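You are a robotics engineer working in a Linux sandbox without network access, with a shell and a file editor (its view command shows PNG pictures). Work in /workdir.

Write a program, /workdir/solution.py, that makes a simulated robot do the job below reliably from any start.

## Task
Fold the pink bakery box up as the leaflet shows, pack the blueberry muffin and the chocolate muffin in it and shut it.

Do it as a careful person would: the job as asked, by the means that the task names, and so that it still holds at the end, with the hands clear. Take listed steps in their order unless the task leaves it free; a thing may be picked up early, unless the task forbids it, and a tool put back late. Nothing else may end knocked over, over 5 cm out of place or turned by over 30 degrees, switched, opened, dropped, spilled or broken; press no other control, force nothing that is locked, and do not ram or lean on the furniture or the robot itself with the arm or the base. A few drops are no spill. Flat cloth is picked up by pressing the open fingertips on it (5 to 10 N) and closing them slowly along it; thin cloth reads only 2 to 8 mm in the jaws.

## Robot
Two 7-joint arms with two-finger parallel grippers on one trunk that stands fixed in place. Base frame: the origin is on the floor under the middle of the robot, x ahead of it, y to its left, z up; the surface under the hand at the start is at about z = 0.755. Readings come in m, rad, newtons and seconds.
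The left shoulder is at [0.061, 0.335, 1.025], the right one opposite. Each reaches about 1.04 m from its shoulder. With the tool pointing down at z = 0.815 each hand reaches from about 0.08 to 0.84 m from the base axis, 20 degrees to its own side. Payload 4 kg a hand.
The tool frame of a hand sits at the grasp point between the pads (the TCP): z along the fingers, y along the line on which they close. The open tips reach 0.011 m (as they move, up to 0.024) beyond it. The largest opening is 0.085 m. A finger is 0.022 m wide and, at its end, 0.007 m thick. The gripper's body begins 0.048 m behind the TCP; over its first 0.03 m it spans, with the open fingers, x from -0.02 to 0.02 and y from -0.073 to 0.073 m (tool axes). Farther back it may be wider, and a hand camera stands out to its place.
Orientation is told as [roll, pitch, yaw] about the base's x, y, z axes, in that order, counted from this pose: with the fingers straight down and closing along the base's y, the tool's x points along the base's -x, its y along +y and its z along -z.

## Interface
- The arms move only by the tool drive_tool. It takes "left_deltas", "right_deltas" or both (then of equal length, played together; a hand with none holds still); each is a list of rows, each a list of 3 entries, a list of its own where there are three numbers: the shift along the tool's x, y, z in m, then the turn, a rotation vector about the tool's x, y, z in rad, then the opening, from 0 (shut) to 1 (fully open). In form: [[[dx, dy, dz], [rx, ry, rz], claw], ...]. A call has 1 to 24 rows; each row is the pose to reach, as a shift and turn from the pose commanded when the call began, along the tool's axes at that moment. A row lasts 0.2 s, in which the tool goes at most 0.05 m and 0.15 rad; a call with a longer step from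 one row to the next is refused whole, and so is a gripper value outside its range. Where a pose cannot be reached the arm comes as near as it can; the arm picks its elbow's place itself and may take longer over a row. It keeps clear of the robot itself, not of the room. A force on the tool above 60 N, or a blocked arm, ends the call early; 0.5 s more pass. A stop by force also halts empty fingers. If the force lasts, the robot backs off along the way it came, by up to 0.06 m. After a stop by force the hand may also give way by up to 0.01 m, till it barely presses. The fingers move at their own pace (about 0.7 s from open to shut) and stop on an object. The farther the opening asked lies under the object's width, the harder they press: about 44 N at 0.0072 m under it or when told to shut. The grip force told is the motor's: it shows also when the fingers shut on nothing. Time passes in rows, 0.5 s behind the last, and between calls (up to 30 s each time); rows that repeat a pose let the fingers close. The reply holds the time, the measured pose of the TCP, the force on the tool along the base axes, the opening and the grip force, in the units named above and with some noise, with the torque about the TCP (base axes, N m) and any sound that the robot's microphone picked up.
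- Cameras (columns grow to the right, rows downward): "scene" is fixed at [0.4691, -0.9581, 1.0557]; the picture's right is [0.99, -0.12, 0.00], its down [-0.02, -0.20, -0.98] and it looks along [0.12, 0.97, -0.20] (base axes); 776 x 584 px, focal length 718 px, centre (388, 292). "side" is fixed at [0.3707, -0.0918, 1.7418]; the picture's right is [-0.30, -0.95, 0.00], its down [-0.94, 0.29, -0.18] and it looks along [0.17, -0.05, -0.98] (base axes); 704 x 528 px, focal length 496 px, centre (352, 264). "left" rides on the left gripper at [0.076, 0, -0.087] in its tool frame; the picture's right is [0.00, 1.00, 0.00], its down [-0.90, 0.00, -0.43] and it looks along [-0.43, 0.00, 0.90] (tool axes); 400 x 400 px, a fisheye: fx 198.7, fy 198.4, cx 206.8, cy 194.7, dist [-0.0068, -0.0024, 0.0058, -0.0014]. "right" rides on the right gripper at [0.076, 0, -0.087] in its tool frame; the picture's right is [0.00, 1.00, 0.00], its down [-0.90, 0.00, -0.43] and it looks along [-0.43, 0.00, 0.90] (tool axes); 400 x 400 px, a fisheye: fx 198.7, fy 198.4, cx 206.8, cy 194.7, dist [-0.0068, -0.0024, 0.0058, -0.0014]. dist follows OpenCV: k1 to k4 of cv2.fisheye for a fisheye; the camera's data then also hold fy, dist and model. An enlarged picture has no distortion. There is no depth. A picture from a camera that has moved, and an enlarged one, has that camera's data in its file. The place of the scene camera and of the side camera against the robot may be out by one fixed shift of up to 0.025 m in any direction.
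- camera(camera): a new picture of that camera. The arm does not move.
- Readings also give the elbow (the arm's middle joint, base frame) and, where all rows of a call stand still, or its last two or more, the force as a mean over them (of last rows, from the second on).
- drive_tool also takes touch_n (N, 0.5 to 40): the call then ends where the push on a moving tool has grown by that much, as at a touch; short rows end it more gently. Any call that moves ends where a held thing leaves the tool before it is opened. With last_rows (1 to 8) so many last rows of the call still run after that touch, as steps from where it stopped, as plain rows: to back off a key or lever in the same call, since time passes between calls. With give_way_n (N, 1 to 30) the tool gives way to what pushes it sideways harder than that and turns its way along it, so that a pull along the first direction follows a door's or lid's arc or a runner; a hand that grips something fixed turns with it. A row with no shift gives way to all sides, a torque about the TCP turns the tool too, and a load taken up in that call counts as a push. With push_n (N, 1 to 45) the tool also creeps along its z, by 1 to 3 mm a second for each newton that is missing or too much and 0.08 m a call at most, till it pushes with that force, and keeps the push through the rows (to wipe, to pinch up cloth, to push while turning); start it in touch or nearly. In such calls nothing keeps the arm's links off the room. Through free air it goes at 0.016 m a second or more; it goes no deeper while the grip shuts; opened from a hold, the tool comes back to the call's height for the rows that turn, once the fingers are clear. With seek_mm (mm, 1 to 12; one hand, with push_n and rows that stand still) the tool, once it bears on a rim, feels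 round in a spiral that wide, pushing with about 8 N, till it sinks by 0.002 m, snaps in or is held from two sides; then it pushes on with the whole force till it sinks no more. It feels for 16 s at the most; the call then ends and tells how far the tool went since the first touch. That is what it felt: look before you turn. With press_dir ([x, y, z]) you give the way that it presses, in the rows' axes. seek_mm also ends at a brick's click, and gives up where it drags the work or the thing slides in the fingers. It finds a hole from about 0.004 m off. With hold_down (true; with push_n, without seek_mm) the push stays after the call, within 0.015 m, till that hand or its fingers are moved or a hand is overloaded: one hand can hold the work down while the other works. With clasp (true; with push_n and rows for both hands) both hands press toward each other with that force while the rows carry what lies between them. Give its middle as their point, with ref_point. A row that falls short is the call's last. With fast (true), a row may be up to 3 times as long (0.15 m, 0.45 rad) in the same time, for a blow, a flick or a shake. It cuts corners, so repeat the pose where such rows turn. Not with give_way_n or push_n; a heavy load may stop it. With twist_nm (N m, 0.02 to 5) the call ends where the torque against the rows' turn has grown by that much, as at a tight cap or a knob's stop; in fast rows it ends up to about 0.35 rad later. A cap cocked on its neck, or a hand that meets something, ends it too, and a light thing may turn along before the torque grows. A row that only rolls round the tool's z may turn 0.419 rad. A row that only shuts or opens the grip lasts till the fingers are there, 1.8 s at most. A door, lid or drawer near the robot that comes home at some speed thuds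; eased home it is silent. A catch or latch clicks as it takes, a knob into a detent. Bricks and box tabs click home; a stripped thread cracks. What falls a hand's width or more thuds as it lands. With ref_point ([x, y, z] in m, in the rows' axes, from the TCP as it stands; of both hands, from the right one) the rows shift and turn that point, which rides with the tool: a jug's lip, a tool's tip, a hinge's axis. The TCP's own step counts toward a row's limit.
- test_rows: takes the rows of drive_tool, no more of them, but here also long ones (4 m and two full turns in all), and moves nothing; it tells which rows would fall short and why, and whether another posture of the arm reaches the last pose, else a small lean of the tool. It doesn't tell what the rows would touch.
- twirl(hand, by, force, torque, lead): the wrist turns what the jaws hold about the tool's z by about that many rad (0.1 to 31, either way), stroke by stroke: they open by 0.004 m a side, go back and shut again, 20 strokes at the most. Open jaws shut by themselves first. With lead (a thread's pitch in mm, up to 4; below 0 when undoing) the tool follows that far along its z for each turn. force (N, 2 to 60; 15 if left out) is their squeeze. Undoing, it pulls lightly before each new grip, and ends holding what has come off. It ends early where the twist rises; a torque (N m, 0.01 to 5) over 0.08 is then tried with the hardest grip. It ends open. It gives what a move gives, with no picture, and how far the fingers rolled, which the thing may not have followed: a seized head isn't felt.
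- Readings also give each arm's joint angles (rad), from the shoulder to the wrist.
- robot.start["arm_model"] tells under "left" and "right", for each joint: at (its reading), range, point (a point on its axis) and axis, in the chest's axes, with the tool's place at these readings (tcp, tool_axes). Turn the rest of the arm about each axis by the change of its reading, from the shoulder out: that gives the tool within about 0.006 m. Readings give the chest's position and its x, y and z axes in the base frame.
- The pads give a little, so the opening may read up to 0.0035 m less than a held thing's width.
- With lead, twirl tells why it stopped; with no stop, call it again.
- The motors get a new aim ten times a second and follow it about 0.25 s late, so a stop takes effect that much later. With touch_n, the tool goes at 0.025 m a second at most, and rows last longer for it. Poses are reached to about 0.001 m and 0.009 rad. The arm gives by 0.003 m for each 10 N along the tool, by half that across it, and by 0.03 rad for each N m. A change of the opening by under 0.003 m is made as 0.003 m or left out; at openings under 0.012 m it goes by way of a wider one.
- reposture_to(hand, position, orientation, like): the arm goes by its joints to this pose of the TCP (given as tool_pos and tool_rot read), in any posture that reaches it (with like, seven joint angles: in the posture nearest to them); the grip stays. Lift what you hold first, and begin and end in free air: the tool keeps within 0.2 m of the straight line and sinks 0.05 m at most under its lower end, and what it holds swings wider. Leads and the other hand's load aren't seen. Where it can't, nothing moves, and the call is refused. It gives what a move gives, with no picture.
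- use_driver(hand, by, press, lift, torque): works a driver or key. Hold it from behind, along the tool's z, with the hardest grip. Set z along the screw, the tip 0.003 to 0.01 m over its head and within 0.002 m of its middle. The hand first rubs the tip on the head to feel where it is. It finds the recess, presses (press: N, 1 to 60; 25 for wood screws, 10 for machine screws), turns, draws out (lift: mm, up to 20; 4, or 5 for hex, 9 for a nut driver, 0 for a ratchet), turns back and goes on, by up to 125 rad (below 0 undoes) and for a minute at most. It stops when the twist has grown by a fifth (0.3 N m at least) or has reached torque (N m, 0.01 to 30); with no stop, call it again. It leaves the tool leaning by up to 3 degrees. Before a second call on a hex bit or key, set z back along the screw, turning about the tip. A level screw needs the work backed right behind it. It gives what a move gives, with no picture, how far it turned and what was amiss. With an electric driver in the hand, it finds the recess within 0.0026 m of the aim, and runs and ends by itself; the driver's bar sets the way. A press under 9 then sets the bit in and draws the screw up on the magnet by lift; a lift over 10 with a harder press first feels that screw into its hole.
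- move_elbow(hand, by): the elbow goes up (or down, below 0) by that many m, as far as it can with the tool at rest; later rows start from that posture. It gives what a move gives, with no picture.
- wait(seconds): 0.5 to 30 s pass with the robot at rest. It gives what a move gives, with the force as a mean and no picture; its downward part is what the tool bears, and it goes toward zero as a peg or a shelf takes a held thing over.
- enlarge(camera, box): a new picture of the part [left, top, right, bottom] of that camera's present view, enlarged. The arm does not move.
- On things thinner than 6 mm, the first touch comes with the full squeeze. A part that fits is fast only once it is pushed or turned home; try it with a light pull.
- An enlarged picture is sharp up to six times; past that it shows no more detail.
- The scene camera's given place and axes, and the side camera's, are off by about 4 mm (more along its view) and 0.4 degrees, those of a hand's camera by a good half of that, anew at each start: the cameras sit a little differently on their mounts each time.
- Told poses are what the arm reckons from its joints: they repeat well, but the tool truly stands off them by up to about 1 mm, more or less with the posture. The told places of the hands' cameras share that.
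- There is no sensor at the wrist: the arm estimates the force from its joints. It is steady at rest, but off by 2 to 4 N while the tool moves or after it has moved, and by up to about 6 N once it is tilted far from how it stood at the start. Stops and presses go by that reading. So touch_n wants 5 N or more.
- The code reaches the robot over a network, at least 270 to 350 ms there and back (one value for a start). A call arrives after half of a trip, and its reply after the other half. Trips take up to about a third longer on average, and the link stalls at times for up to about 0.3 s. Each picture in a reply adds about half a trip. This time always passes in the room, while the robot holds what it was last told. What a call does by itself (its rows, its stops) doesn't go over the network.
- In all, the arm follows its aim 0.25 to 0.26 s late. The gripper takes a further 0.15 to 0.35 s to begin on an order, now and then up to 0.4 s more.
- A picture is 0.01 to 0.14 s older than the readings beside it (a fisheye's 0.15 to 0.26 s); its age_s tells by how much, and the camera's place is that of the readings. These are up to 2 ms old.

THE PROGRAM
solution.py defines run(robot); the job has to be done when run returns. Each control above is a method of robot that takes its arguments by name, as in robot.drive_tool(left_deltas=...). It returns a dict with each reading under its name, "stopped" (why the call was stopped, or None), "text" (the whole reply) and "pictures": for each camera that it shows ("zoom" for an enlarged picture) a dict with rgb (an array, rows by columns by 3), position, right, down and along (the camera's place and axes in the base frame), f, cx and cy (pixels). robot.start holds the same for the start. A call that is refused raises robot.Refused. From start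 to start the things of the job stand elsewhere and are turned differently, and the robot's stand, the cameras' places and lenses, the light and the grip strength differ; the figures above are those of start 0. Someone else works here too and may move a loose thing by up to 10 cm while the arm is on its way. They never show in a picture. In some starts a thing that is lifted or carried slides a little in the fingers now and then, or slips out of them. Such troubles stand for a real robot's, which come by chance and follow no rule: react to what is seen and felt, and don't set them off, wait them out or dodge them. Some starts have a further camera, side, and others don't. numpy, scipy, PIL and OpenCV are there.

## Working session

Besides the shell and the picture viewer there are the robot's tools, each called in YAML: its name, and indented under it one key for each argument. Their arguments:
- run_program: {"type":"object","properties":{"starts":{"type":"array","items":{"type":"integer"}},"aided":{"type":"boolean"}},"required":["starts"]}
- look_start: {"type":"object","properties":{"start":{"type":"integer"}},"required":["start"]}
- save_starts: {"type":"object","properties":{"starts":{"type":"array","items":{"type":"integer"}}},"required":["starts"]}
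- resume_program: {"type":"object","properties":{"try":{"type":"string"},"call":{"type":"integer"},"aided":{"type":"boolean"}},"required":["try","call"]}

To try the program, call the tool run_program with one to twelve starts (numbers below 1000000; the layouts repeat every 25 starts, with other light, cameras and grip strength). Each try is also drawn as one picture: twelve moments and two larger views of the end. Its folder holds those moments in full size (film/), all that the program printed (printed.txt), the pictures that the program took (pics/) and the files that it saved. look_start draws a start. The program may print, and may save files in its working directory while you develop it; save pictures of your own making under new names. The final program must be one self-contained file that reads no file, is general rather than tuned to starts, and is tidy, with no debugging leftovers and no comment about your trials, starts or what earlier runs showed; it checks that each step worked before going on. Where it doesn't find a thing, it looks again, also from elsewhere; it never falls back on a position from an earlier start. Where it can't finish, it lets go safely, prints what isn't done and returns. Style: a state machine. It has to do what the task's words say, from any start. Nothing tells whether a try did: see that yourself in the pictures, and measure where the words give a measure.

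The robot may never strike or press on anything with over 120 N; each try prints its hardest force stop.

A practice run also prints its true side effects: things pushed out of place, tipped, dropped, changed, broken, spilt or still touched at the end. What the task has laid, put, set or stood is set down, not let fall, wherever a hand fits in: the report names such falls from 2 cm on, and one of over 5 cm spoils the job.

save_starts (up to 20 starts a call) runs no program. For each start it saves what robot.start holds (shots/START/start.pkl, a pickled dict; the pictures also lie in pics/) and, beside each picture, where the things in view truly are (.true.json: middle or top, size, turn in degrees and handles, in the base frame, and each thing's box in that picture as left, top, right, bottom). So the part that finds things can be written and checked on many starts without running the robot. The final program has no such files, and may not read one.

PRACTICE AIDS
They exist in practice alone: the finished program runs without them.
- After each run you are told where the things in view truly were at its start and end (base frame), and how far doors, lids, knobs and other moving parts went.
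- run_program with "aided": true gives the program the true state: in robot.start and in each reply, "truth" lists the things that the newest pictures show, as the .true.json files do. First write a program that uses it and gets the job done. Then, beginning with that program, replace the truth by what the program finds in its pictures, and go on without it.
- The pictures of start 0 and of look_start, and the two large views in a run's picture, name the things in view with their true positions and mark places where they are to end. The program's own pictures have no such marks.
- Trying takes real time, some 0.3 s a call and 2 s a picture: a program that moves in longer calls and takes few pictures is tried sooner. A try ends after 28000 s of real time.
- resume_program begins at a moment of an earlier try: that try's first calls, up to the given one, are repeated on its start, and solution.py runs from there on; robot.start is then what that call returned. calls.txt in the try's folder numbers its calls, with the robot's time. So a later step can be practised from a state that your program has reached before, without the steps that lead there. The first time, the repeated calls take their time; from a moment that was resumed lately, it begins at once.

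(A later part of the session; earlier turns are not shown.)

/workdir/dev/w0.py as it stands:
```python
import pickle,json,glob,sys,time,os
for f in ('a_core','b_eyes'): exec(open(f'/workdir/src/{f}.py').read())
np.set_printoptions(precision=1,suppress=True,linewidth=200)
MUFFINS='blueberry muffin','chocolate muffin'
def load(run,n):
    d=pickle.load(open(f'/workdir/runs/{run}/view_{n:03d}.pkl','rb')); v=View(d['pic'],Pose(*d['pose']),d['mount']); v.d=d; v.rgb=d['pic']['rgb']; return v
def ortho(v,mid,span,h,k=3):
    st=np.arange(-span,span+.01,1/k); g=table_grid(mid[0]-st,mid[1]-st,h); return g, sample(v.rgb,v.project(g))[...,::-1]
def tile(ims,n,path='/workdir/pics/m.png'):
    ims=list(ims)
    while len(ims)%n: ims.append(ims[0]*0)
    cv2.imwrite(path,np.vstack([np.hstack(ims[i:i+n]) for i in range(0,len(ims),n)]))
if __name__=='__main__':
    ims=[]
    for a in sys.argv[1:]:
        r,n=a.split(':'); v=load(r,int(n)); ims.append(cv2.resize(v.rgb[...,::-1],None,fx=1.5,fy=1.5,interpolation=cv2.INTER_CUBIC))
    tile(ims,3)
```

```bash
cd /workdir; cat src/d_job.py; cat dev/logged.py; cat dev/w4.py; cat dev/sum.sh
```

```text
# ---------------------------------------------------------------- the job

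MUFFINS = 'blueberry muffin', 'chocolate muffin'
SURVEY = {LEFT: ((540, 120, 1010), [-0.14, 0.85, -1.28, 1.22, 0.8, 1.6, 2.17]),
          RIGHT: ((540, -300, 1010), [-0.59, 0.8, -1.36, 1.38, 0.78, 1.55, 2.45])}
SURVEY_SHIFTS = (0, 0, 0), (-70, -40, 40), (60, 40, 0), (-120, 0, 80), (0, -80, 60), (0, 0, 100)
LOOKOUTS = (130, 100), (130, 200), (210, 150), (130, 100), (60, 30), (60, -40)      # from the table's edge, and y
ENDS = {-1: ' front ear', 1: ' back ear'}
BOARD = 110, 55                             # half the length and width of the board that the muffins stand on
ATTEMPTS = 6


def board_under(muffins):
    """The board, whose u runs along the row of muffins toward the robot's right."""
    a, b = sorted(muffins.values(), key=lambda muffin: -muffin[1])
    return Box(*(a + b)[:2] / 2, np.degrees(np.arctan2(b[1] - a[1], b[0] - a[0])))


def clearance(box, board):
    """How far the flat blank lies from the board; below 0 where the board lies on it."""
    beyond = np.abs(board.local(box.point(RIM))[:, :2]) - BOARD
    return (np.linalg.norm(np.maximum(beyond, 0), axis=1) + np.minimum(beyond.max(1), 0)).min()


class Job:
    """A state machine: after each state it looks, and goes on with the first part of the job that is not done."""

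    def __init__(self, robot):
        self.arms = Arms(robot)
        self.hands, self.eyes = Hands(self.arms), Eyes(self.arms)
        self.edge, self.goal, self.lost = None, None, False
        self.muffins, self.packed, self.latched = {}, {}, set()
        self.expected, self.attempts = {}, Counter()

    def run(self):
        state = self.next_state()
        while state and self.attempts[state] < ATTEMPTS:
            self.attempts[state] += 1
            if not self.attempt(getattr(self, state[0]), *state[1:]):
                self.attempt(self.hands.retreat)
            if self.goal:
                self.look()
            state = self.next_state()
        print('not done from this step on: ' + state[0].replace('_', ' ') if state else 'done')

    def attempt(self, step, *arguments):
        try:
            step(*arguments)
            return True
        except Trouble as trouble:
            print(step.__name__ + ':', trouble)
            return False

    def look(self):
        box = self.eyes.track(self.hands.box, self.expected)
        self.lost = box is None
        if box:
            self.hands.box, self.expected = box, {}

    def next_state(self):
        if not self.goal:
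            return 'survey',
        if self.lost:
            return 'look_again',
        box = self.hands.box
        folds, begun = box.folds, any(map(box.rolled, NAME))
        if not begun and folds['floor'] + folds['back'] < 10:
            if not self.attempts['place',] and clearance(box, board_under(self.muffins)) < 0:
                return 'pull_free',
            astray = np.abs([box.x - self.goal.x, box.y - self.goal.y, box.yaw - self.goal.yaw]) > (8, 20, 5)
            return ('place',) if astray.any() else ('lift_lid',)
        if not begun and folds['back'] < 52:
            return 'fold_back',
        if not begun and folds['front'] < 65:
            return 'fold_front',
        for hand in (LEFT, RIGHT):
            if not box.rolled(hand) and any(folds[NAME[hand] + ear] < 75 for ear in ENDS.values()):
                return 'fold_ears', hand
        if not begun and folds['back'] > 70 and self.attempts['lean_back',] < 2:
            return 'lean_back',
        for hand in (RIGHT, LEFT):
            if not box.rolled(hand):
                return 'fold_side', hand
            if hand not in self.latched:
                return 'latch', hand
        waiting = [name for name in MUFFINS if name not in self.packed]
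        if any(name not in self.muffins for name in waiting):
            return 'seek',
        if waiting:
            return 'pack', min(waiting, key=lambda name: np.linalg.norm(self.muffins[name] - box.c))
        if folds['lid'] < 60:
            if folds['tuck'] < 45 or folds['left wing'] < 85:
                return 'fold_far_flaps',
            return ('fold_near_wing',) if folds['right wing'] < 85 else ('shut',)
        if folds['lid'] < 87 or folds['front'] < 85:
            return 'press_home',

    def survey(self):
        """Finds the blank and the muffins, and picks a free place at the table's edge to work at."""
        shift = SURVEY_SHIFTS[self.attempts['survey',] - 1]
        for hand, (place, joints) in SURVEY.items():
            self.arms.reposture(hand, Pose(np.add(place, shift), attitude(), OPEN), joints)
        self.hands.box, (self.edge, slope) = self.eyes.find_blank()
        self.search_table()
        y = min(-190, min(muffin[1] for muffin in self.muffins.values()) - 330)
        y = max(y, 300 - np.sqrt(715 ** 2 - (self.edge + 20) ** 2))
        self.goal = Box(self.edge + slope * y + 78, y, -90 - np.degrees(slope))
        self.hands.survey()

    def search_table(self):
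        """Looks from one place after another till each missing muffin has been seen from two of them."""
        views, missing = [], [name for name in MUFFINS if name not in {**self.muffins, **self.packed}]
        for ahead, y in LOOKOUTS:
            if not missing:
                return
            spot = np.array([self.edge + ahead, y, TABLE])
            self.hands.hover(spot, 200)
            views.append(self.eyes.view(LEFT))
            for name in missing if len(views) > 1 else ():
                foot = cross_check(views[-2:], name, spot + 60 * U, 240)
                if foot is not None:
                    self.muffins[name] = foot
            missing = [name for name in missing if name not in self.muffins]
        if missing:
            raise Trouble('not in sight: ' + ', '.join(missing))

    def look_again(self):
        """Looks at the box from higher up, with all its creases in doubt."""
        self.hands.survey()
        self.expected = {**self.hands.box.folds, **self.expected}
        self.look()
        self.hands.park()

    def pull_free(self):
        box, board = self.hands.box, board_under(self.muffins)
        away, distance = unit(box.c - board.c)[:2], 20
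        while clearance(Box(*box.c[:2] + distance * away, box.yaw), board) < 20:
            distance += 5
        end = max((board.point((u, 0, 0)) for u in (-88, 88)), key=lambda point: np.linalg.norm(point - box.c))
        self.hands.pull_free(Box(*end[:2], board.yaw), distance * away)

    def place(self):
        self.hands.slide(self.goal)

    def lift_lid(self):
        self.expected = {'floor': 31, 'back': 0}
        self.hands.lift_lid()

    def fold_back(self):
        self.expected = {'floor': 0, 'back': 84, 'left back ear': -6, 'right back ear': -6}
        self.hands.fold_back()

    def fold_front(self):
        self.expected = {'front': 86, 'left front ear': -11, 'right front ear': -11}
        self.hands.fold_front()

    def fold_ears(self, hand):
        ends = [end for end, ear in ENDS.items() if self.hands.box.folds[NAME[hand] + ear] < 75]
        self.expected = {NAME[hand] + ENDS[end]: 92 for end in ends}
        self.hands.fold_ears(hand, ends)

    def lean_back(self):
        self.expected = {'back': 63}
        self.hands.lean_back()

    def fold_side(self, hand):
        self.listen(self.hands.fold_side, hand)

    def latch(self, hand):
        self.listen(self.hands.latch, hand)

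    def listen(self, move, hand):
        """Plays a move that ends with a side wall's tab clicking home."""
        self.expected = {'front': 90, **{NAME[hand] + part: 90 for part in (' outer', ' top', ' inner')}}
        clicks = self.arms.clicks
        self.latched.discard(hand)
        try:
            move(hand)
        finally:
            if self.arms.clicks > clicks:
                self.latched.add(hand)

    def pack(self, name):
        """Looks at the muffin from two places close by and puts it in the free half of the box."""
        guess = self.muffins.pop(name)
        self.hands.hover(guess + 70 * V, 120)
        first = self.eyes.view(LEFT)
        score, guess = find_muffin(first, name, guess, 120, guess[2] - TABLE)
        if score < CLEAR:
            raise Trouble('the muffin is no longer there')
        self.hands.hover(guess, 85)
        foot = cross_check([first, self.eyes.view(LEFT)], name, guess, 30)
        if foot is None:
            raise Trouble('the muffin is no longer there')
        self.hands.pack(foot, -29 * np.sign(sum(self.packed.values())) or 29)

    def seek(self):
        """Sees which muffins stand in the box, and searches the table for any other whose place is not known."""
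        box = self.hands.box
        self.hands.peer()
        view, self.packed = self.eyes.view(LEFT), {}
        for name in MUFFINS:
            score, foot = find_muffin(view, name, box.c, 60, 2 * HALF)
            if score > CLEAR and np.all(np.abs(box.local(foot)[:2]) < (WIDTH, DEPTH)):
                self.packed[name] = box.local(foot)[0]
        self.hands.park()
        self.search_table()
        self.hands.park()

    def fold_far_flaps(self):
        self.expected = {'back': 88, 'lid': 4, 'tuck': 65, 'left wing': 96}
        self.hands.fold_far_flaps()

    def fold_near_wing(self):
        self.expected = {'right wing': 96}
        self.hands.fold_near_wing()

    def shut(self):
        self.expected = {'back': 90, 'lid': 91, 'tuck': 88, 'front': 88}
        self.hands.shut()

    def press_home(self):
        self.expected = {'lid': 91, 'front': 88}
        self.hands.press_home()


def run(robot):
    Job(robot).run()

import pickle, sys, time, builtins
np.set_printoptions(precision=1, suppress=True, linewidth=200)
RESUME = None
def print(*a):
    builtins.print(*a, file=open('log.txt', 'a'))
    if RESUME or 'done' in str(a[0]) or str(a[0]).endswith(':'): builtins.print(*a)
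def short(n):
    return n.replace('pink bakery box ', '').replace('wall top', 'top').replace(' wall', '').replace('lid wing', 'wing').replace('tuck flap', 'tuck')
def ab(n): return ''.join(w[0] for w in n.split()) if ' ' in n else n[:3]
class Spy:
    def __init__(s, robot):
        s.r = robot; s.start = robot.start; s.n = 0; s.T = {}; s.fresh = {}; s.Refused = robot.Refused; s.note(robot.start)
    def note(s, r):
        for t in r.get('truth') or []: s.T[short(t['name'])] = s.fresh[short(t['name'])] = t
    def __getattr__(s, name):
        def f(**k):
            r = getattr(s.r, name)(**k); s.n += 1; s.note(r); s.last = r
            if 'left_joint angles' in r and name == 'drive_tool': open('joints.txt', 'a').write(f"{s.n} {r['left_joint angles']} {r['right_joint angles']} {r['left_elbow']} {r['right_elbow']} {r['left_contact_force']} {r['right_contact_force']} W {r['left_width']} {r['left_grasp_force']} {r['right_width']} {r['right_grasp_force']}\n")
            if name == 'reposture_to' and s.n > 3: print('   reposture', s.n, k['hand'], r[k['hand'] + '_joint angles'])
            ex = [l[:200] for l in r['text'].split('\n') if l and not re.match(r'(left|right)_(tool_|contact|ft_|mean|width|grasp|joint|elbow)|chest|time_s', l) and 'joints allow' not in l]
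            if ex and name not in ('camera', 'enlarge'): print('  TXT', s.n, ex)
            return r
        return f
def tbox(T):
    t = T['pink bakery box']; tilt = t.get('tilt', 0); c = np.array(t['centre']) * 1000 - rot(W, t['yaw']) @ V * DEPTH * (1 - cos(tilt))
    return Box(c[0], c[1], t['yaw'], {'floor': tilt, **{n: t['now'] - tilt * (n == 'back') for n, t in T.items() if 'now' in t}})
_view, _track, _find, _cross = Eyes.view, Eyes.track, find_muffin, cross_check
def view(s, hand):
    v = _view(s, hand); spy = s.arms.robot; v.n = spy.n
    pickle.dump(dict(pic=spy.last['pictures'][NAME[hand]], hand=hand, pose=tuple(s.arms.measured(hand)), mount=s.mounts[hand].copy(), T=spy.T), open('view_%03d.pkl' % spy.n, 'wb'))
    s.seen = getattr(s, 'seen', [])[-1:] + [v]
    return v
def track(s, box, expected):
    spy = s.arms.robot; spy.fresh = {}; t0 = time.process_time(); b = _track(s, box, expected)
    pickle.dump(dict(prior=(box.x, box.y, box.yaw, box.folds), expected=expected, found=b and (b.x, b.y, b.yaw, b.folds), mounts=s.mounts), open('track_%03d.pkl' % spy.n, 'wb'))
    if b is None: print(f'[{spy.n}] LOST', s.state); return b
    print(f"[{spy.n}] t={s.arms.reply['time_s']:.0f}", *s.state, np.array([b.x, b.y, b.yaw]), box.local(b.c)[:2], f'ag={agreement(b, s.seen):.2f}', ' '.join(f'{ab(n)}={a:.0f}' for n, a in b.folds.items() if abs(a - box.folds[n]) > 1.5 or n in expected), f'({time.process_time() - t0:.0f}s)')
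    if 'pink bakery box' in spy.T:
        tb = tbox(spy.T); print('        err', np.r_[tb.local(b.c)[:2], b.yaw - tb.yaw], ' '.join(f'{ab(k)}={b.folds[k]:.0f}/{tb.folds[k]:.0f}' for k in PANELS if abs(b.folds[k] - tb.folds[k]) > 4 and k in spy.fresh))
    return b
def find_muffin(v, name, middle, span, height):
    sc, p = _find(v, name, middle, span, height)
    if height not in (0, 12) or span == 120: print('    ', v.n, name[:4], f'{sc:.2f}', p)
    FOUND.append(f'{sc:.2f} {p[:2]}'); return sc, p
FOUND = []
def cross_check(views, name, middle, span):
    FOUND.clear(); p = _cross(views, name, middle, span); print('    ', views[1].n, name[:4], p, '<-', *FOUND); return p
Eyes.view, Eyes.track = view, track
class DevJob(Job):
    def next_state(s):
        st = s.eyes.state = Job.next_state(s); b = s.hands.box
        if s.goal: pickle.dump(dict(aim={h: tuple(p) for h, p in s.arms.aim.items()}, box=(b.x, b.y, b.yaw, b.folds), goal=(s.goal.x, s.goal.y, s.goal.yaw), mounts=s.eyes.mounts, T=s.arms.robot.T,
                         job={k: getattr(s, k) for k in ('edge', 'muffins', 'packed', 'latched', 'attempts')}), open('ck_%d.pkl' % s.arms.robot.n, 'wb'))
        return st
def run(robot):
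    DevJob(Spy(robot)).run()
def resumed(robot, ck):
    global RESUME
    RESUME = ck; j = DevJob(Spy(robot)); d = pickle.load(open('/workdir/runs/%s/ck_%d.pkl' % ck, 'rb'))
    j.arms.aim = {h: Pose(*p) for h, p in d['aim'].items()}; j.hands.box = Box(*d['box']); j.goal = Box(*d['goal']); j.eyes.mounts = d['mounts']; j.eyes.state = ('resumed',)
    j.__dict__.update(d['job']); j.arms.robot.T = d['T']; j.arms.robot.n = ck[1]; j.eyes.blanks = [None]
    def report(tag='', names=None, cam=None):
        s = j.arms.robot; s.fresh = {}; j.arms.call('camera', camera=cam or 'scene'); b = tbox(s.T)
        print(f'[{s.n}]', tag, j.hands.box.local(b.c)[:2], b.yaw, ' '.join(f"{ab(n)}={t['now']:.0f}" for n, t in sorted(s.fresh.items()) if 'now' in t and (not names or ab(n) in names.split())),
              'F', *[j.arms.read(h, 'contact_force') for h in NAME], 'gap', *[round(j.arms.measured(h).gap, 1) for h in NAME])
    return j, report
exec(open('/workdir/dev/w3.py').read().split("\nif __name__")[0])
def gap_depth(box, view, far):
    us, vs = np.arange(56, 78, 0.5), np.arange(-34, -10, 3.0)
    light = view.at(box.point(table_grid(far * us, vs, WALL - TABLE)))[0][..., 0].mean(1)
    return np.max(np.minimum(np.maximum.accumulate(light), np.maximum.accumulate(light[::-1])[::-1]) - light)
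if __name__=='__main__':
  for r in sorted(glob.glob('/workdir/runs/0[5-9][0-9]_*')):
    if not os.path.exists(r+'/log.txt') or not glob.glob(r+'/track_*'): continue
    ns=[int(l[1:l.index(']')]) for l in open(r+'/log.txt') if l.startswith('[') and (' shut ' in l or ' press_home ' in l) and 'LOST' not in l]; out=[]
    for n in ns:
        d,vs=tr(r[14:],n); b=Box(*d['found']); out.append(f"{b.folds['lid']:.0f}: "+' '.join(f'{gap_depth(b,v,-h):.2f}' for v,h in zip(vs,NAME)))
    print(r[14:],' | '.join(out))
#!/bin/bash
# one line per run: the states in order, troubles, lowest agreement, last estimate
for r in /workdir/runs/$1_*; do echo "== $(basename $r): $(grep -o '^\[[0-9]*\] t=[0-9]* [a-z_]*' $r/log.txt | awk '{print $3}' | sed 's/fold_//;s/_.*//' | tr '\n' ' ') minag $(grep -o 'ag=[0-9.]*' $r/log.txt | sort | head -1)"; grep -E '^[a-z_]*: |LOST|thud|None' $r/log.txt | cut -c1-200; grep -E '^\[.* (shut|press_home) ' $r/log.txt | cut -c1-150; done
```

```bash
cd /workdir; dev/sum.sh 059; cat runs/059_start17/log.txt | cut -c1-220; cat dev/w3.py; ls dev
```

```text
== 059_start11: survey place lift back front ears ears lean side side pack seek pack seek far near shut  minag ag=0.96
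[191] t=538 shut [ 433.9 -186.4  -93. ] [-2.4  2.6] ag=0.98 fro=90 bac=89 lid=91 tuc=80 (3s)
== 059_start12: survey place lift back front ears ears lean side side pack seek pack seek far near shut press press  minag ag=0.97
     8 choc None <- 0.23 [435.9  97. ] 0.82 [483.9 223. ] 0.22 [430.9  97. ] 0.81 [481.9 225. ]
[191] t=544 shut [ 422.9 -185.7  -87.7] [-1.4  0.8] ag=0.98 fro=90 bac=89 lid=85 tuc=87 (3s)
[198] t=562 press_home [ 425.  -185.5  -86.8] [-0.2  2.1] ag=0.99 fro=90 lid=86 (1s)
[205] t=580 press_home [ 426.7 -185.7  -85.6] [0.3 1.7] ag=0.99 fro=90 lid=90 tuc=83 (1s)
== 059_start14: survey pull place place lift back front ears ears lean side side pack seek pack seek far near shut  minag ag=0.83
[199] t=560 shut [ 422.2 -191.7  -84.5] [-1.8 -2.4] ag=0.94 fro=90 bac=87 lid=98 tuc=73 (3s)
== 059_start16: survey pull place lift back front ears ears lean side side pack seek pack seek far near shut press press press press  minag ag=0.97
     8 blue None <- 0.54 [530.6 261. ] 0.61 [532.6 237. ] 0.53 [531.6 268. ] 0.56 [532.6 238. ]
     10 blue None <- 0.61 [532.6 237. ] 0.37 [559.6 247. ] 0.56 [532.6 238. ] 0.35 [557.6 252. ]
     12 blue None <- 0.37 [559.6 247. ] 0.54 [533.6 237. ] 0.35 [557.6 252. ] 0.54 [532.6 268. ]
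[200] t=556 shut [ 429.5 -190.6  -89.6] [0.2 0.2] ag=0.98 fro=90 bac=90 lid=85 tuc=84 (2s)
[207] t=574 press_home [ 429.2 -190.7  -87.7] [ 0.1 -0.3] ag=0.99 fro=90 lid=87 tuc=86 (1s)
[214] t=592 press_home [ 432.3 -190.3  -86.9] [-0.3  3.1] ag=0.98 fro=90 lid=86 (1s)
[221] t=610 press_home [ 433.4 -190.6  -85.7] [0.3 1.1] ag=0.99 fro=90 lid=86 (1s)
[228] t=627 press_home [ 434.5 -191.   -85. ] [0.5 1. ] ag=1.00 fro=90 lid=92 tuc=85 (1s)
== 059_start17: survey place place lift back front ears ears lean side side side pack seek pack seek far near shut  minag ag=0.86
[214] t=613 shut [ 424.  -234.8  -86.2] [-1.1 -0.5] ag=1.00 fro=90 bac=90 lid=89 tuc=84 (2s)
== 059_start19: survey place lift back front ears ears lean side side pack seek pack seek far near shut  minag ag=0.96
[188] t=512 shut [ 475.1 -203.1  -88.1] [-1.6  0.4] ag=0.99 fro=90 bac=89 lid=95 tuc=75 (2s)
== 059_start20: survey place lift back front ears ears lean side side pack seek pack seek far near shut press press press press press press  minag ag=0.96
[189] t=539 shut [ 425.1 -187.7  -89.3] [-2.   0.3] ag=0.98 fro=90 bac=89 lid=86 tuc=85 (2s)
[196] t=557 press_home [ 426.9 -187.7  -88.3] [0.  1.8] ag=0.99 fro=90 lid=85 (1s)
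[203] t=575 press_home [ 428.3 -187.6  -87.6] [-0.1  1.4] ag=0.99 fro=90 lid=86 (1s)
[210] t=592 press_home [ 429.9 -187.5  -86.7] [0.  1.6] ag=0.99 fro=90 lid=85 (1s)
[217] t=609 press_home [ 431.2 -188.   -85.7] [0.5 1.3] ag=0.99 fro=90 lid=86 (1s)
[224] t=626 press_home [ 432.8 -187.7  -84.8] [-0.2  1.7] ag=0.99 fro=90 lid=86 (1s)
[231] t=644 press_home [ 434.2 -187.3  -83.8] [-0.3  1.4] ag=0.99 fro=90 lid=86 (1s)
== 059_start21: survey place lift back front ears ears lean side side pack seek pack seek far near shut  minag ag=0.88
[188] t=521 shut [ 480.5 -225.7  -90.2] [-1.8 -1.2] ag=0.90 fro=90 bac=86 lid=94 tuc=79 (2s)
== 059_start24: survey place place lift back front ears ears lean side side pack seek pack seek far near shut  minag ag=0.85
[193] t=534 shut [ 422.8 -239.4  -88.4] [-1.1  0.8] ag=0.99 fro=90 bac=89 lid=90 tuc=83 (3s)
== 059_start26: survey place lift back front ears ears lean side side pack seek pack seek far near shut press press press press press  minag ag=0.97
[188] t=544 shut [ 420.7 -185.1  -91.2] [-1.9  1.9] ag=0.99 fro=90 bac=89 lid=85 tuc=85 (3s)
[195] t=563 press_home [ 422.8 -185.2  -90. ] [0.  2.1] ag=0.99 fro=90 lid=85 tuc=87 (1s)
[202] t=580 press_home [ 424.4 -185.5  -88.9] [0.2 1.6] ag=0.98 fro=90 lid=85 (1s)
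[209] t=598 press_home [ 424.1 -184.7  -87. ] [-0.7 -0.2] ag=0.99 fro=90 lid=85 (1s)
[216] t=616 press_home [ 426.4 -184.6  -85.9] [0.  2.3] ag=0.99 fro=90 lid=85 (1s)
[223] t=633 press_home [ 426.6 -184.2  -83.8] [-0.4  0.2] ag=0.99 fro=90 lid=89 tuc=83 (1s)
     8 blue [580.  80. 755.] <- 0.68 [578.  80.] 0.70 [577.  84.] 0.62 [580.  81.] 0.70 [580.  80.]
     8 choc [572. 180. 755.] <- 0.50 [570. 178.] 0.51 [569. 181.] 0.54 [572. 183.] 0.55 [572. 180.]
[11] t=33 survey [ 471.2 -233.8 -110. ] [-2.7  0.3] ag=0.99  (0s)
[16] t=45 place [ 420.7 -250.   -92.1] [0.  9.2] ag=0.99  (0s)
[21] t=56 place [ 412.1 -250.5  -87.7] [0.5 0.7] ag=0.99  (0s)
[29] t=82 lift_lid [ 412.5 -250.   -87.7] [-0.5  0.4] ag=0.97 flo=31 bac=-0 (1s)
[39] t=119 fold_back [ 412.5 -248.6  -85.4] [-1.4  0. ] ag=0.98 flo=0 bac=87 lid=4 lbe=-8 rbe=-11 (2s)
   reposture 46 left [-0.168, 0.766, -1.023, 2.155, 1.419, 0.017, -0.452]
   reposture 47 right [-1.363, 1.105, -1.213, 1.651, 0.279, 1.302, 1.805]
[49] t=155 fold_front [ 417.1 -246.6  -88.7] [-1.6  4.7] ag=0.98 fro=89 lfe=-13 rfe=-13 (2s)
[60] t=196 fold_ears -1 [ 417.3 -245.1  -88.7] [-1.4  0.3] ag=0.86 fro=81 bac=79 tuc=34 lfe=91 lbe=92 (1s)
[71] t=237 fold_ears 1 [ 417.4 -245.5  -88.6] [0.4 0.1] ag=0.87 tuc=36 rfe=92 rbe=91 (1s)
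[78] t=257 lean_back [ 417.3 -245.6  -88.6] [ 0.1 -0.1] ag=0.89 fro=89 bac=63 lid=9 tuc=27 (1s)
  TXT 89 ['heard: click']
[95] t=306 fold_side 1 [ 417.1 -244.9  -88.7] [-0.7 -0.2] ag=1.00 fro=90 bac=66 lid=5 tuc=-0 rfe=89 rbe=89 ro=89 rt=89 ri=89 (2s)
   reposture 111 left [-0.272, 0.906, -1.178, 2.08, 0.944, 0.192, 0.154]
[113] t=360 fold_side -1 [ 417.  -239.2  -88.9] [-5.7  0.1] ag=0.99 fro=90 tuc=-4 lo=0 lt=0 li=1 (2s)
  TXT 124 ['heard: click']
   reposture 129 left [-0.291, 0.908, -1.182, 2.091, 0.929, 0.188, 0.183]
[131] t=413 fold_side -1 [ 416.8 -238.5  -89.2] [-0.7 -0.3] ag=0.99 fro=90 lid=3 tuc=-0 lbe=89 lo=89 lt=89 li=89 (2s)
     133 blue 0.74 [574.  79. 755.]
     135 blue [577.  81. 767.] <- 0.81 [577.  82.] 0.71 [577.  81.] 0.74 [574.  79.] 0.65 [575.  80.]
  TXT 137 ['stopped in row 6 (left hand): the held thing left the tool; the commanded pose is now the measured one']
[147] t=447 pack blueberry muffin [ 420.3 -237.6  -89.1] [-0.8  3.6] ag=0.99  (0s)
     149 blue 0.96 [ 433.3 -266.6  756.6]
     149 choc 0.09 [ 360.3 -254.6  756.6]
[153] t=456 seek [ 420.3 -237.9  -89.1] [ 0.3 -0. ] ag=1.00 tuc=2 (0s)
     155 choc 0.40 [566. 176. 755.]
     157 choc [569. 180. 767.] <- 0.37 [568. 180.] 0.56 [569. 180.] 0.40 [566. 176.] 0.58 [566. 181.]
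[168] t=485 pack chocolate muffin [ 421.  -237.2  -89.5] [-0.7  0.7] ag=0.99 bac=64 lid=5 tuc=-3 (0s)
     170 blue 0.96 [ 435.  -265.2  756.6]
     170 choc 0.38 [ 436.  -205.2  756.6]
[174] t=492 seek [ 421.1 -237.1  -89.5] [-0.1  0.1] ag=0.99 tuc=-1 (0s)
[192] t=549 fold_far_flaps [ 424.7 -236.6  -89.4] [-0.5  3.7] ag=1.00 bac=90 lid=4 tuc=66 lw=95 (2s)
[202] t=581 fold_near_wing [ 424.5 -235.9  -89.3] [-0.6 -0.2] ag=1.00 rw=95 (1s)
  TXT 205 ['stopped in row 6 (left hand): the held thing left the tool; the commanded pose is now the measured one']
[214] t=613 shut [ 424.  -234.8  -86.2] [-1.1 -0.5] ag=1.00 fro=90 bac=90 lid=89 tuc=84 (2s)
done
exec(open('/workdir/dev/w0.py').read().split("\nif __name__")[0])
def overlay(box,view,k=4):
    im=cv2.resize(view.rgb[...,::-1],None,fx=k,fy=k,interpolation=cv2.INTER_CUBIC);im[cv2.resize(view.free,None,fx=k,fy=k)<.5]//=2
    e=Edges(box,view)
    for p,o,s in zip(e.place(stacked_frames(box)),e.outline,e.seam): cv2.circle(im,tuple(np.int32(np.round((p*k+(k-1)/2)*16))),20,(0,255,0) if o else (0,0,255) if s else (255,128,0),-1,shift=4)
    return im
def tr(r,n):
    d=pickle.load(open(f'/workdir/runs/{r}/track_{n:03d}.pkl','rb')); vs=[load(r,n-1),load(r,n)]
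    for v,h in zip(vs,NAME): v.mount=d['mounts'][h]
    return d,vs
if __name__=='__main__':
    ims=[]
    for a in sys.argv[1:]:
        r,n=a.split(':'); d,vs=tr(r,int(n)); b=Box(*d['found'])
        for v in vs:
            c=np.int32(5*v.project(b.point((0,0,45)))); ims.append(cv2.getRectSubPix(overlay(b,v,5),(800,620),(float(c[0]),float(c[1]))))
    tile(ims,2)
aided.py
core.py
des.py
des2.py
dj.py
dry.py
dry2.py
e1.py
e10.py
e11.py
e12.py
e13.py
e14.py
e15.py
e16.py
e2.py
e3.py
e4.py
e5.py
e6.py
e7.py
e8.py
e9.py
edges.pkl
harness.py
jt.py
lib0.py
lib1.py
logged.py
model.py
ov.py
sum.sh
sw2.py
swiv.py
v0.py
v1.py
v2.py
v3.py
v4.py
v5.py
v6.py
w0.py
w1.py
w2.py
w3.py
w4.py
x1.py
x2.py
x3.py
x4.py
x5.py
```

```bash
cd /workdir; python3 dev/w4.py; ls runs | tail -30; cat runs/059_start20/log.txt | tail -20 | cut -c1-200
```

```text
058_start3 90: 1.13 0.40
058_start5 90: 0.69 0.42
058_start6 93: 0.69 0.24
058_start8 90: 0.86 0.36
059_start11 91: 0.48 0.66
059_start12 85: 0.64 0.62 | 86: 0.62 0.61 | 90: 0.55 0.58
059_start14 98: 0.38 0.43
059_start16 85: 0.79 0.44 | 87: 0.88 0.44 | 86: 0.87 0.42 | 86: 0.82 0.37 | 92: 0.72 0.41
059_start17 89: 0.75 0.19
059_start19 95: 0.60 0.23
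059_start20 86: 0.40 0.42 | 85: 0.40 0.46 | 86: 0.41 0.47 | 85: 0.47 0.42 | 86: 0.44 0.46 | 86: 0.44 0.46 | 86: 0.46 0.46
059_start21 94: 0.40 0.37
059_start24 90: 0.92 0.64
059_start26 85: 0.44 0.53 | 85: 0.43 0.39 | 85: 0.54 0.50 | 85: 0.52 0.55 | 85: 0.53 0.41 | 89: 0.49 0.34
049_start48
050_start28
050_start30
050_start31
050_start33
050_start36
050_start37
050_start41
050_start44
051_start44
052_start44
053_start44
054_start44
055_start44
056_start36
057_start36
058_start3
058_start5
058_start6
058_start8
059_start11
059_start12
059_start14
059_start16
059_start17
059_start19
059_start20
059_start21
059_start24
059_start26
[123] t=379 pack blueberry muffin [ 421.7 -187.9  -90.6] [0.1 0.5] ag=0.98  (0s)
     125 blue 0.97 [ 436.7 -217.9  756.6]
     125 choc 0.11 [ 404.7 -228.9  756.6]
[129] t=387 seek [ 421.5 -187.6  -90.6] [-0.3 -0.1] ag=0.98 tuc=3 (0s)
     131 choc 0.64 [587.1 156.  767. ]
     133 choc [588.1 155.  767. ] <- 0.64 [587.1 156. ] 0.73 [588.1 155. ] 0.65 [585.1 152. ] 0.74 [585.1 156. ]
[144] t=414 pack chocolate muffin [ 421.6 -187.8  -90.7] [0.2 0.1] ag=0.98  (0s)
     146 blue 0.97 [ 437.6 -217.8  756.6]
     146 choc 0.51 [ 437.6 -157.8  756.6]
[150] t=421 seek [ 421.6 -187.8  -90.7] [-0.1 -0. ] ag=0.98  (0s)
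[168] t=475 fold_far_flaps [ 425.6 -188.4  -90.7] [0.6 4. ] ag=0.99 bac=90 lid=-1 tuc=68 lw=93 (2s)
[178] t=509 fold_near_wing [ 424.8 -189.7  -90.5] [ 1.3 -0.8] ag=0.99 rw=95 (1s)
[189] t=539 shut [ 425.1 -187.7  -89.3] [-2.   0.3] ag=0.98 fro=90 bac=89 lid=86 tuc=85 (2s)
[196] t=557 press_home [ 426.9 -187.7  -88.3] [0.  1.8] ag=0.99 fro=90 lid=85 (1s)
[203] t=575 press_home [ 428.3 -187.6  -87.6] [-0.1  1.4] ag=0.99 fro=90 lid=86 (1s)
[210] t=592 press_home [ 429.9 -187.5  -86.7] [0.  1.6] ag=0.99 fro=90 lid=85 (1s)
[217] t=609 press_home [ 431.2 -188.   -85.7] [0.5 1.3] ag=0.99 fro=90 lid=86 (1s)
[224] t=626 press_home [ 432.8 -187.7  -84.8] [-0.2  1.7] ag=0.99 fro=90 lid=86 (1s)
[231] t=644 press_home [ 434.2 -187.3  -83.8] [-0.3  1.4] ag=0.99 fro=90 lid=86 (1s)
not done from this step on: press home
```

```bash
cd /workdir; cat dev/w0.py; cat dev/w1.py; grep -h -E '^ +[0-9]+ (blue|choc) [0-9.]+ .*756' runs/05[6-9]_*/log.txt | awk '{print $2,$3}' | sort | tr '\n' ' '
```

```text
import pickle,json,glob,sys,time,os
for f in ('a_core','b_eyes'): exec(open(f'/workdir/src/{f}.py').read())
np.set_printoptions(precision=1,suppress=True,linewidth=200)
MUFFINS='blueberry muffin','chocolate muffin'
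def load(run,n):
    d=pickle.load(open(f'/workdir/runs/{run}/view_{n:03d}.pkl','rb')); v=View(d['pic'],Pose(*d['pose']),d['mount']); v.d=d; v.rgb=d['pic']['rgb']; return v
def ortho(v,mid,span,h,k=3):
    st=np.arange(-span,span+.01,1/k); g=table_grid(mid[0]-st,mid[1]-st,h); return g, sample(v.rgb,v.project(g))[...,::-1]
def tile(ims,n,path='/workdir/pics/m.png'):
    ims=list(ims)
    while len(ims)%n: ims.append(ims[0]*0)
    cv2.imwrite(path,np.vstack([np.hstack(ims[i:i+n]) for i in range(0,len(ims),n)]))
if __name__=='__main__':
    ims=[]
    for a in sys.argv[1:]:
        r,n=a.split(':'); v=load(r,int(n)); ims.append(cv2.resize(v.rgb[...,::-1],None,fx=1.5,fy=1.5,interpolation=cv2.INTER_CUBIC))
    tile(ims,3)
exec(open('/workdir/dev/w0.py').read().split("\nif __name__")[0])
import collections, multiprocessing as mp
cv2.setNumThreads(1)
def cases():
    for p in ('039','040','043','048','050'):
        for r in sorted(glob.glob(f'/workdir/runs/{p}_*')):
            for f in sorted(glob.glob(r+'/look_*.pkl')): yield ('old',r,f)
    for f in sorted(glob.glob('/workdir/runs/*/view_*.pkl')): yield ('new',os.path.dirname(f),f)
def one(kind,r,f):
    d=pickle.load(open(f,'rb'))
    if kind=='old':
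        if d['tag'] not in ('A','hover'): return []
        mount=pickle.load(open(sorted(glob.glob(f'{r}/est_*'))[-1],'rb'))[1][LEFT]; mk=lambda:View(d['pics'][LEFT],Pose(*d['poses'][LEFT]),mount); pose=Pose(*d['poses'][LEFT])
    else:
        pose=Pose(*d['pose'])
        if d['hand']!=LEFT or abs(pose.gap-75)>3: return []
        if MUFFINS[0] not in d['T']:
            k=int(r.split('start')[1])%25; T={t['name']:t for g in glob.glob(f'/workdir/shots/{k}/pics/*.true.json') for t in json.load(open(g))['things']}
            n=int(f[-7:-4]); packs=[int(l[1:l.index(']')]) for l in open(r+'/log.txt') if l.startswith('[') and ' pack ' in l]
            if packs and n>packs[0]: return []
            d['T']=T
        mk=lambda:View(d['pic'],pose,d['mount'])
    out=[]
    for m in MUFFINS:
        c=np.array(d['T'][m]['centre'])*1000; h=c[2]-20-TABLE; v=mk(); dist=np.linalg.norm(c[:2]-pose.p[:2]); high=pose.p[2]>TABLE+190
        if (not high and dist>100) or not v.at(c[None,None])[1][0,0]: continue
        tag='box' if c[1]<-100 else 'high' if high else 'low'; mid,span=((600,100),300) if high else (c,120)
        sc,p=find_muffin(v,m,mid,span,h)
        v.free=v.free.copy(); cv2.fillConvexPoly(v.free,np.int32(v.project(c+[[30*cos(a),30*sin(a),6] for a in range(0,360,20)])),0); riv,q=find_muffin(v,m,mid,span,h)
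        out.append(((kind,tag,m[:4]),(sc,riv,*(p-c)[:2])))
        if np.abs(p-c)[:2].max()>(5 if high else 2.5) or sc<.42 or riv>(.2 if m[0]=="b" else .4): print(f[14:],tag,m[:4],round(sc,2),round(riv,2),(p-c)[:2],c,q,flush=True)
    return out
if __name__=='__main__':
    res=collections.defaultdict(list)
    with mp.Pool(2) as p:
        for k,v in sum(p.starmap(one,list(cases()),8),[]): res[k].append(v)
    np.set_printoptions(precision=2)
    for k,a in sorted(res.items()): a=np.array(a); print(k,len(a),'mean',a.mean(0),'sd',a.std(0),'min',a.min(0),'max',a.max(0))
blue 0.00 blue 0.00 blue 0.00 blue 0.00 blue 0.00 blue 0.00 blue 0.00 blue 0.28 blue 0.57 blue 0.69 blue 0.82 blue 0.89 blue 0.89 blue 0.90 blue 0.91 blue 0.93 blue 0.94 blue 0.94 blue 0.95 blue 0.95 blue 0.96 blue 0.96 blue 0.96 blue 0.96 blue 0.97 blue 0.97 blue 0.97 blue 0.97 blue 0.97 choc 0.09 choc 0.11 choc 0.12 choc 0.13 choc 0.17 choc 0.18 choc 0.19 choc 0.19 choc 0.22 choc 0.38 choc 0.40 choc 0.40 choc 0.51 choc 0.60 choc 0.61 choc 0.62 choc 0.63 choc 0.63 choc 0.65 choc 0.65 choc 0.66 choc 0.67 choc 0.69 choc 0.69 choc 0.70 choc 0.71 choc 0.73 choc 0.79 choc 0.81 
```

```bash
cd /workdir; time python3 dev/w1.py 2>&1 | tail -60
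```

```text
040_start0/look_104.pkl low blue 0.23 0.08 [28. -9.] [497.  79. 787.] [555.  76. 767.]
043_start10/look_005.pkl high choc 0.62 0.41 [-1. -3.] [563. 205. 787.] [317.  80. 767.]
043_start23/look_116.pkl low blue 0.1 0.0 [16.  1.] [498. 259. 787.] [542. 264. 767.]
043_start23/look_141.pkl box blue 0.02 0.02 [6. 0.] [ 407. -134.  767.] [575. 276. 747.]
043_start23/look_141.pkl box choc 0.3 0.3 [-66.  41.] [ 482. -217.  777.] [ 416. -176.  757.]
048_start48/look_005.pkl high choc 0.47 0.42 [-1. -3.] [594. 230. 787.] [320.  83. 767.]
050_start30/look_124.pkl low choc 0.55 0.09 [3. 0.] [627. 238. 787.] [678. 154. 767.]
050_start44/look_147.pkl low blue 0.61 0.01 [2. 3.] [532. 133. 787.] [605. 156. 767.]
058_start3/view_131.pkl low blue 0.4 0.01 [5. 2.] [543. 160. 787.] [585. 173. 767.]
058_start5/view_006.pkl high blue 0.64 0.24 [-1. -1.] [592. 144. 787.] [613. 266. 767.]
058_start6/view_006.pkl high blue 0.4 0.04 [1. 3.] [686. 186. 787.] [558. 231. 767.]
058_start5/view_008.pkl high blue 0.83 0.24 [-1. -1.] [592. 144. 787.] [610. 275. 767.]
059_start11/view_109.pkl low blue 0.89 0.0 [0. 4.] [472. 189. 787.] [578. 209. 767.]
059_start11/view_006.pkl high blue 0.37 0.03 [ 1. -1.] [472. 189. 787.] [614. 183. 767.]
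059_start11/view_111.pkl low blue 0.84 0.01 [0. 3.] [472. 189. 787.] [592. 195. 767.]
059_start12/view_006.pkl high choc 0.23 0.23 [ -50. -123.] [485. 220. 787.] [435.  97. 767.]
059_start16/view_014.pkl high choc 0.4 0.1 [ 5. -3.] [468. 158. 788.] [302.  -5. 768.]
059_start16/view_010.pkl high blue 0.32 0.1 [ 4. -1.] [530. 237. 787.] [574. 257. 767.]
059_start16/view_120.pkl low choc 0.57 0.11 [3. 1.] [468. 158. 788.] [445.  93. 768.]
059_start16/view_122.pkl low choc 0.63 0.09 [ 3. -1.] [468. 158. 788.] [542. 119. 768.]
059_start20/view_109.pkl low blue 0.84 0.01 [2. 3.] [486. 162. 787.] [578. 189. 767.]
059_start26/view_109.pkl low choc 0.62 0.15 [2. 3.] [511. 221. 787.] [608. 129. 767.]
('new', 'box', 'blue') 5 mean [0.86 0.   1.   0.  ] sd [0.15 0.   0.63 0.63] min [ 0.58  0.    0.   -1.  ] max [0.98 0.   2.   1.  ]
('new', 'box', 'choc') 7 mean [0.7  0.2  0.86 0.14] sd [0.07 0.04 0.64 0.64] min [ 0.6   0.13  0.   -1.  ] max [0.82 0.26 2.   1.  ]
('new', 'high', 'blue') 35 mean [0.64 0.05 0.8  0.94] sd [0.15 0.06 2.05 1.82] min [ 0.32  0.   -3.   -2.  ] max [0.91 0.24 5.   4.  ]
('new', 'high', 'choc') 35 mean [ 0.7   0.21 -0.29 -2.89] sd [ 0.14  0.05  8.83 20.68] min [   0.23    0.1   -50.   -123.  ] max [0.88 0.3  5.   4.  ]
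('new', 'low', 'blue') 29 mean [0.74 0.02 0.97 1.07] sd [0.11 0.03 1.07 1.17] min [ 0.4  0.   0.  -1. ] max [0.89 0.16 5.   4.  ]
('new', 'low', 'choc') 21 mean [0.7  0.16 1.33 0.81] sd [0.12 0.04 0.94 1.05] min [ 0.5   0.07  0.   -2.  ] max [0.92 0.25 3.   3.  ]
('old', 'box', 'blue') 1 mean [0.02 0.02 6.   0.  ] sd [0. 0. 0. 0.] min [0.02 0.02 6.   0.  ] max [0.02 0.02 6.   0.  ]
('old', 'box', 'choc') 1 mean [  0.3   0.3 -66.   41. ] sd [0. 0. 0. 0.] min [  0.3   0.3 -66.   41. ] max [  0.3   0.3 -66.   41. ]
('old', 'high', 'blue') 30 mean [ 0.65  0.03  0.03 -0.9 ] sd [0.1  0.02 1.11 1.27] min [ 0.47  0.   -2.   -3.  ] max [0.89 0.1  2.   1.  ]
('old', 'high', 'choc') 30 mean [ 0.71  0.3  -0.07 -1.3 ] sd [0.11 0.06 1.44 1.16] min [ 0.44  0.2  -4.   -4.  ] max [0.85 0.42 2.   1.  ]
('old', 'low', 'blue') 21 mean [0.68 0.02 2.95 0.62] sd [0.18 0.02 6.48 2.34] min [ 0.1  0.   0.  -9. ] max [ 0.83  0.08 28.    3.  ]
('old', 'low', 'choc') 16 mean [0.82 0.16 1.25 0.88] sd [0.08 0.05 0.83 0.78] min [ 0.55  0.07  0.   -1.  ] max [0.92 0.25 3.   2.  ]
real	1m6.036s
user	2m4.974s
sys	0m4.292s
```

```bash
cd /workdir; python3 dev/w0.py 059_start17:170 059_start17:155 059_start17:157 059_start17:149 059_start20:146 059_start14:157; grep -E 'choc 0' runs/059_*/log.txt | cut -c1-120
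```

```text
runs/059_start11/log.txt:     124 choc 0.17 [ 363.6 -166.1  756.6]
runs/059_start11/log.txt:     130 choc 0.84 [570.9 177.  767. ]
runs/059_start11/log.txt:     147 choc 0.71 [ 442.1 -159.7  756.6]
runs/059_start12/log.txt:     126 choc 0.22 [ 359.  -167.6  756.6]
runs/059_start12/log.txt:     132 choc 0.81 [484.9 222.  767. ]
runs/059_start12/log.txt:     147 choc 0.70 [ 435.1 -156.7  756.6]
runs/059_start14/log.txt:     134 choc 0.12 [ 358.6 -176.7  756.6]
runs/059_start14/log.txt:     140 choc 0.54 [580.5 236.  767. ]
runs/059_start14/log.txt:     155 choc 0.63 [ 436.  -162.4  756.6]
runs/059_start16/log.txt:     120 choc 0.57 [470.6 158.  767. ]
runs/059_start16/log.txt:     135 choc 0.40 [ 437.3 -218.7  756.6]
runs/059_start16/log.txt:     156 choc 0.40 [ 438.7 -217.8  756.6]
runs/059_start17/log.txt:     149 choc 0.09 [ 360.3 -254.6  756.6]
runs/059_start17/log.txt:     155 choc 0.40 [566. 176. 755.]
runs/059_start17/log.txt:     170 choc 0.38 [ 436.  -205.2  756.6]
runs/059_start19/log.txt:     123 choc 0.19 [ 411.8 -208.8  756.6]
runs/059_start19/log.txt:     129 choc 0.71 [629.8 124.  767. ]
runs/059_start19/log.txt:     144 choc 0.62 [ 486.8 -175.1  756.6]
runs/059_start20/log.txt:     125 choc 0.11 [ 404.7 -228.9  756.6]
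runs/059_start20/log.txt:     131 choc 0.64 [587.1 156.  767. ]
runs/059_start20/log.txt:     146 choc 0.51 [ 437.6 -157.8  756.6]
runs/059_start21/log.txt:     108 choc 0.77 [550.5 105.  767. ]
runs/059_start21/log.txt:     123 choc 0.67 [ 490.3 -252.2  756.6]
runs/059_start21/log.txt:     144 choc 0.66 [ 491.2 -252.2  756.6]
runs/059_start24/log.txt:     129 choc 0.19 [ 359.6 -231.8  756.6]
runs/059_start24/log.txt:     135 choc 0.88 [583.  86. 767.]
runs/059_start24/log.txt:     150 choc 0.73 [ 438.3 -210.2  756.6]
runs/059_start26/log.txt:     109 choc 0.62 [512.4 224.  767. ]
runs/059_start26/log.txt:     124 choc 0.63 [ 429.6 -217.   756.6]
runs/059_start26/log.txt:     145 choc 0.61 [ 429.6 -217.2  756.6]Traceback (most recent call last):
  File "/workdir/dev/w0.py", line 16, in <module>
    r,n=a.split(':'); v=load(r,int(n)); ims.append(cv2.resize(v.rgb[...,::-1],None,fx=1.5,fy=1.5,interpolation=cv2.INTER_CUBIC))
                        ~~~~^^^^^^^^^^
  File "/workdir/dev/w0.py", line 6, in load
    d=pickle.load(open(f'/workdir/runs/{run}/view_{n:03d}.pkl','rb')); v=View(d['pic'],Pose(*d['pose']),d['mount']); v.d=d; v.rgb=d['pic']['rgb']; return v
                  ~~~~^^^^^^^^^^^^^^^^^^^^^^^^^^^^^^^^^^^^^^^^^^^^^^
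FileNotFoundError: [Errno 2] No such file or directory: '/workdir/runs/059_start14/view_157.pkl'
```

```bash
cd /workdir; python3 dev/w0.py 059_start17:170 059_start17:155 059_start17:157 059_start16:135 059_start16:156 059_start20:146
```

```text
(no output)
```

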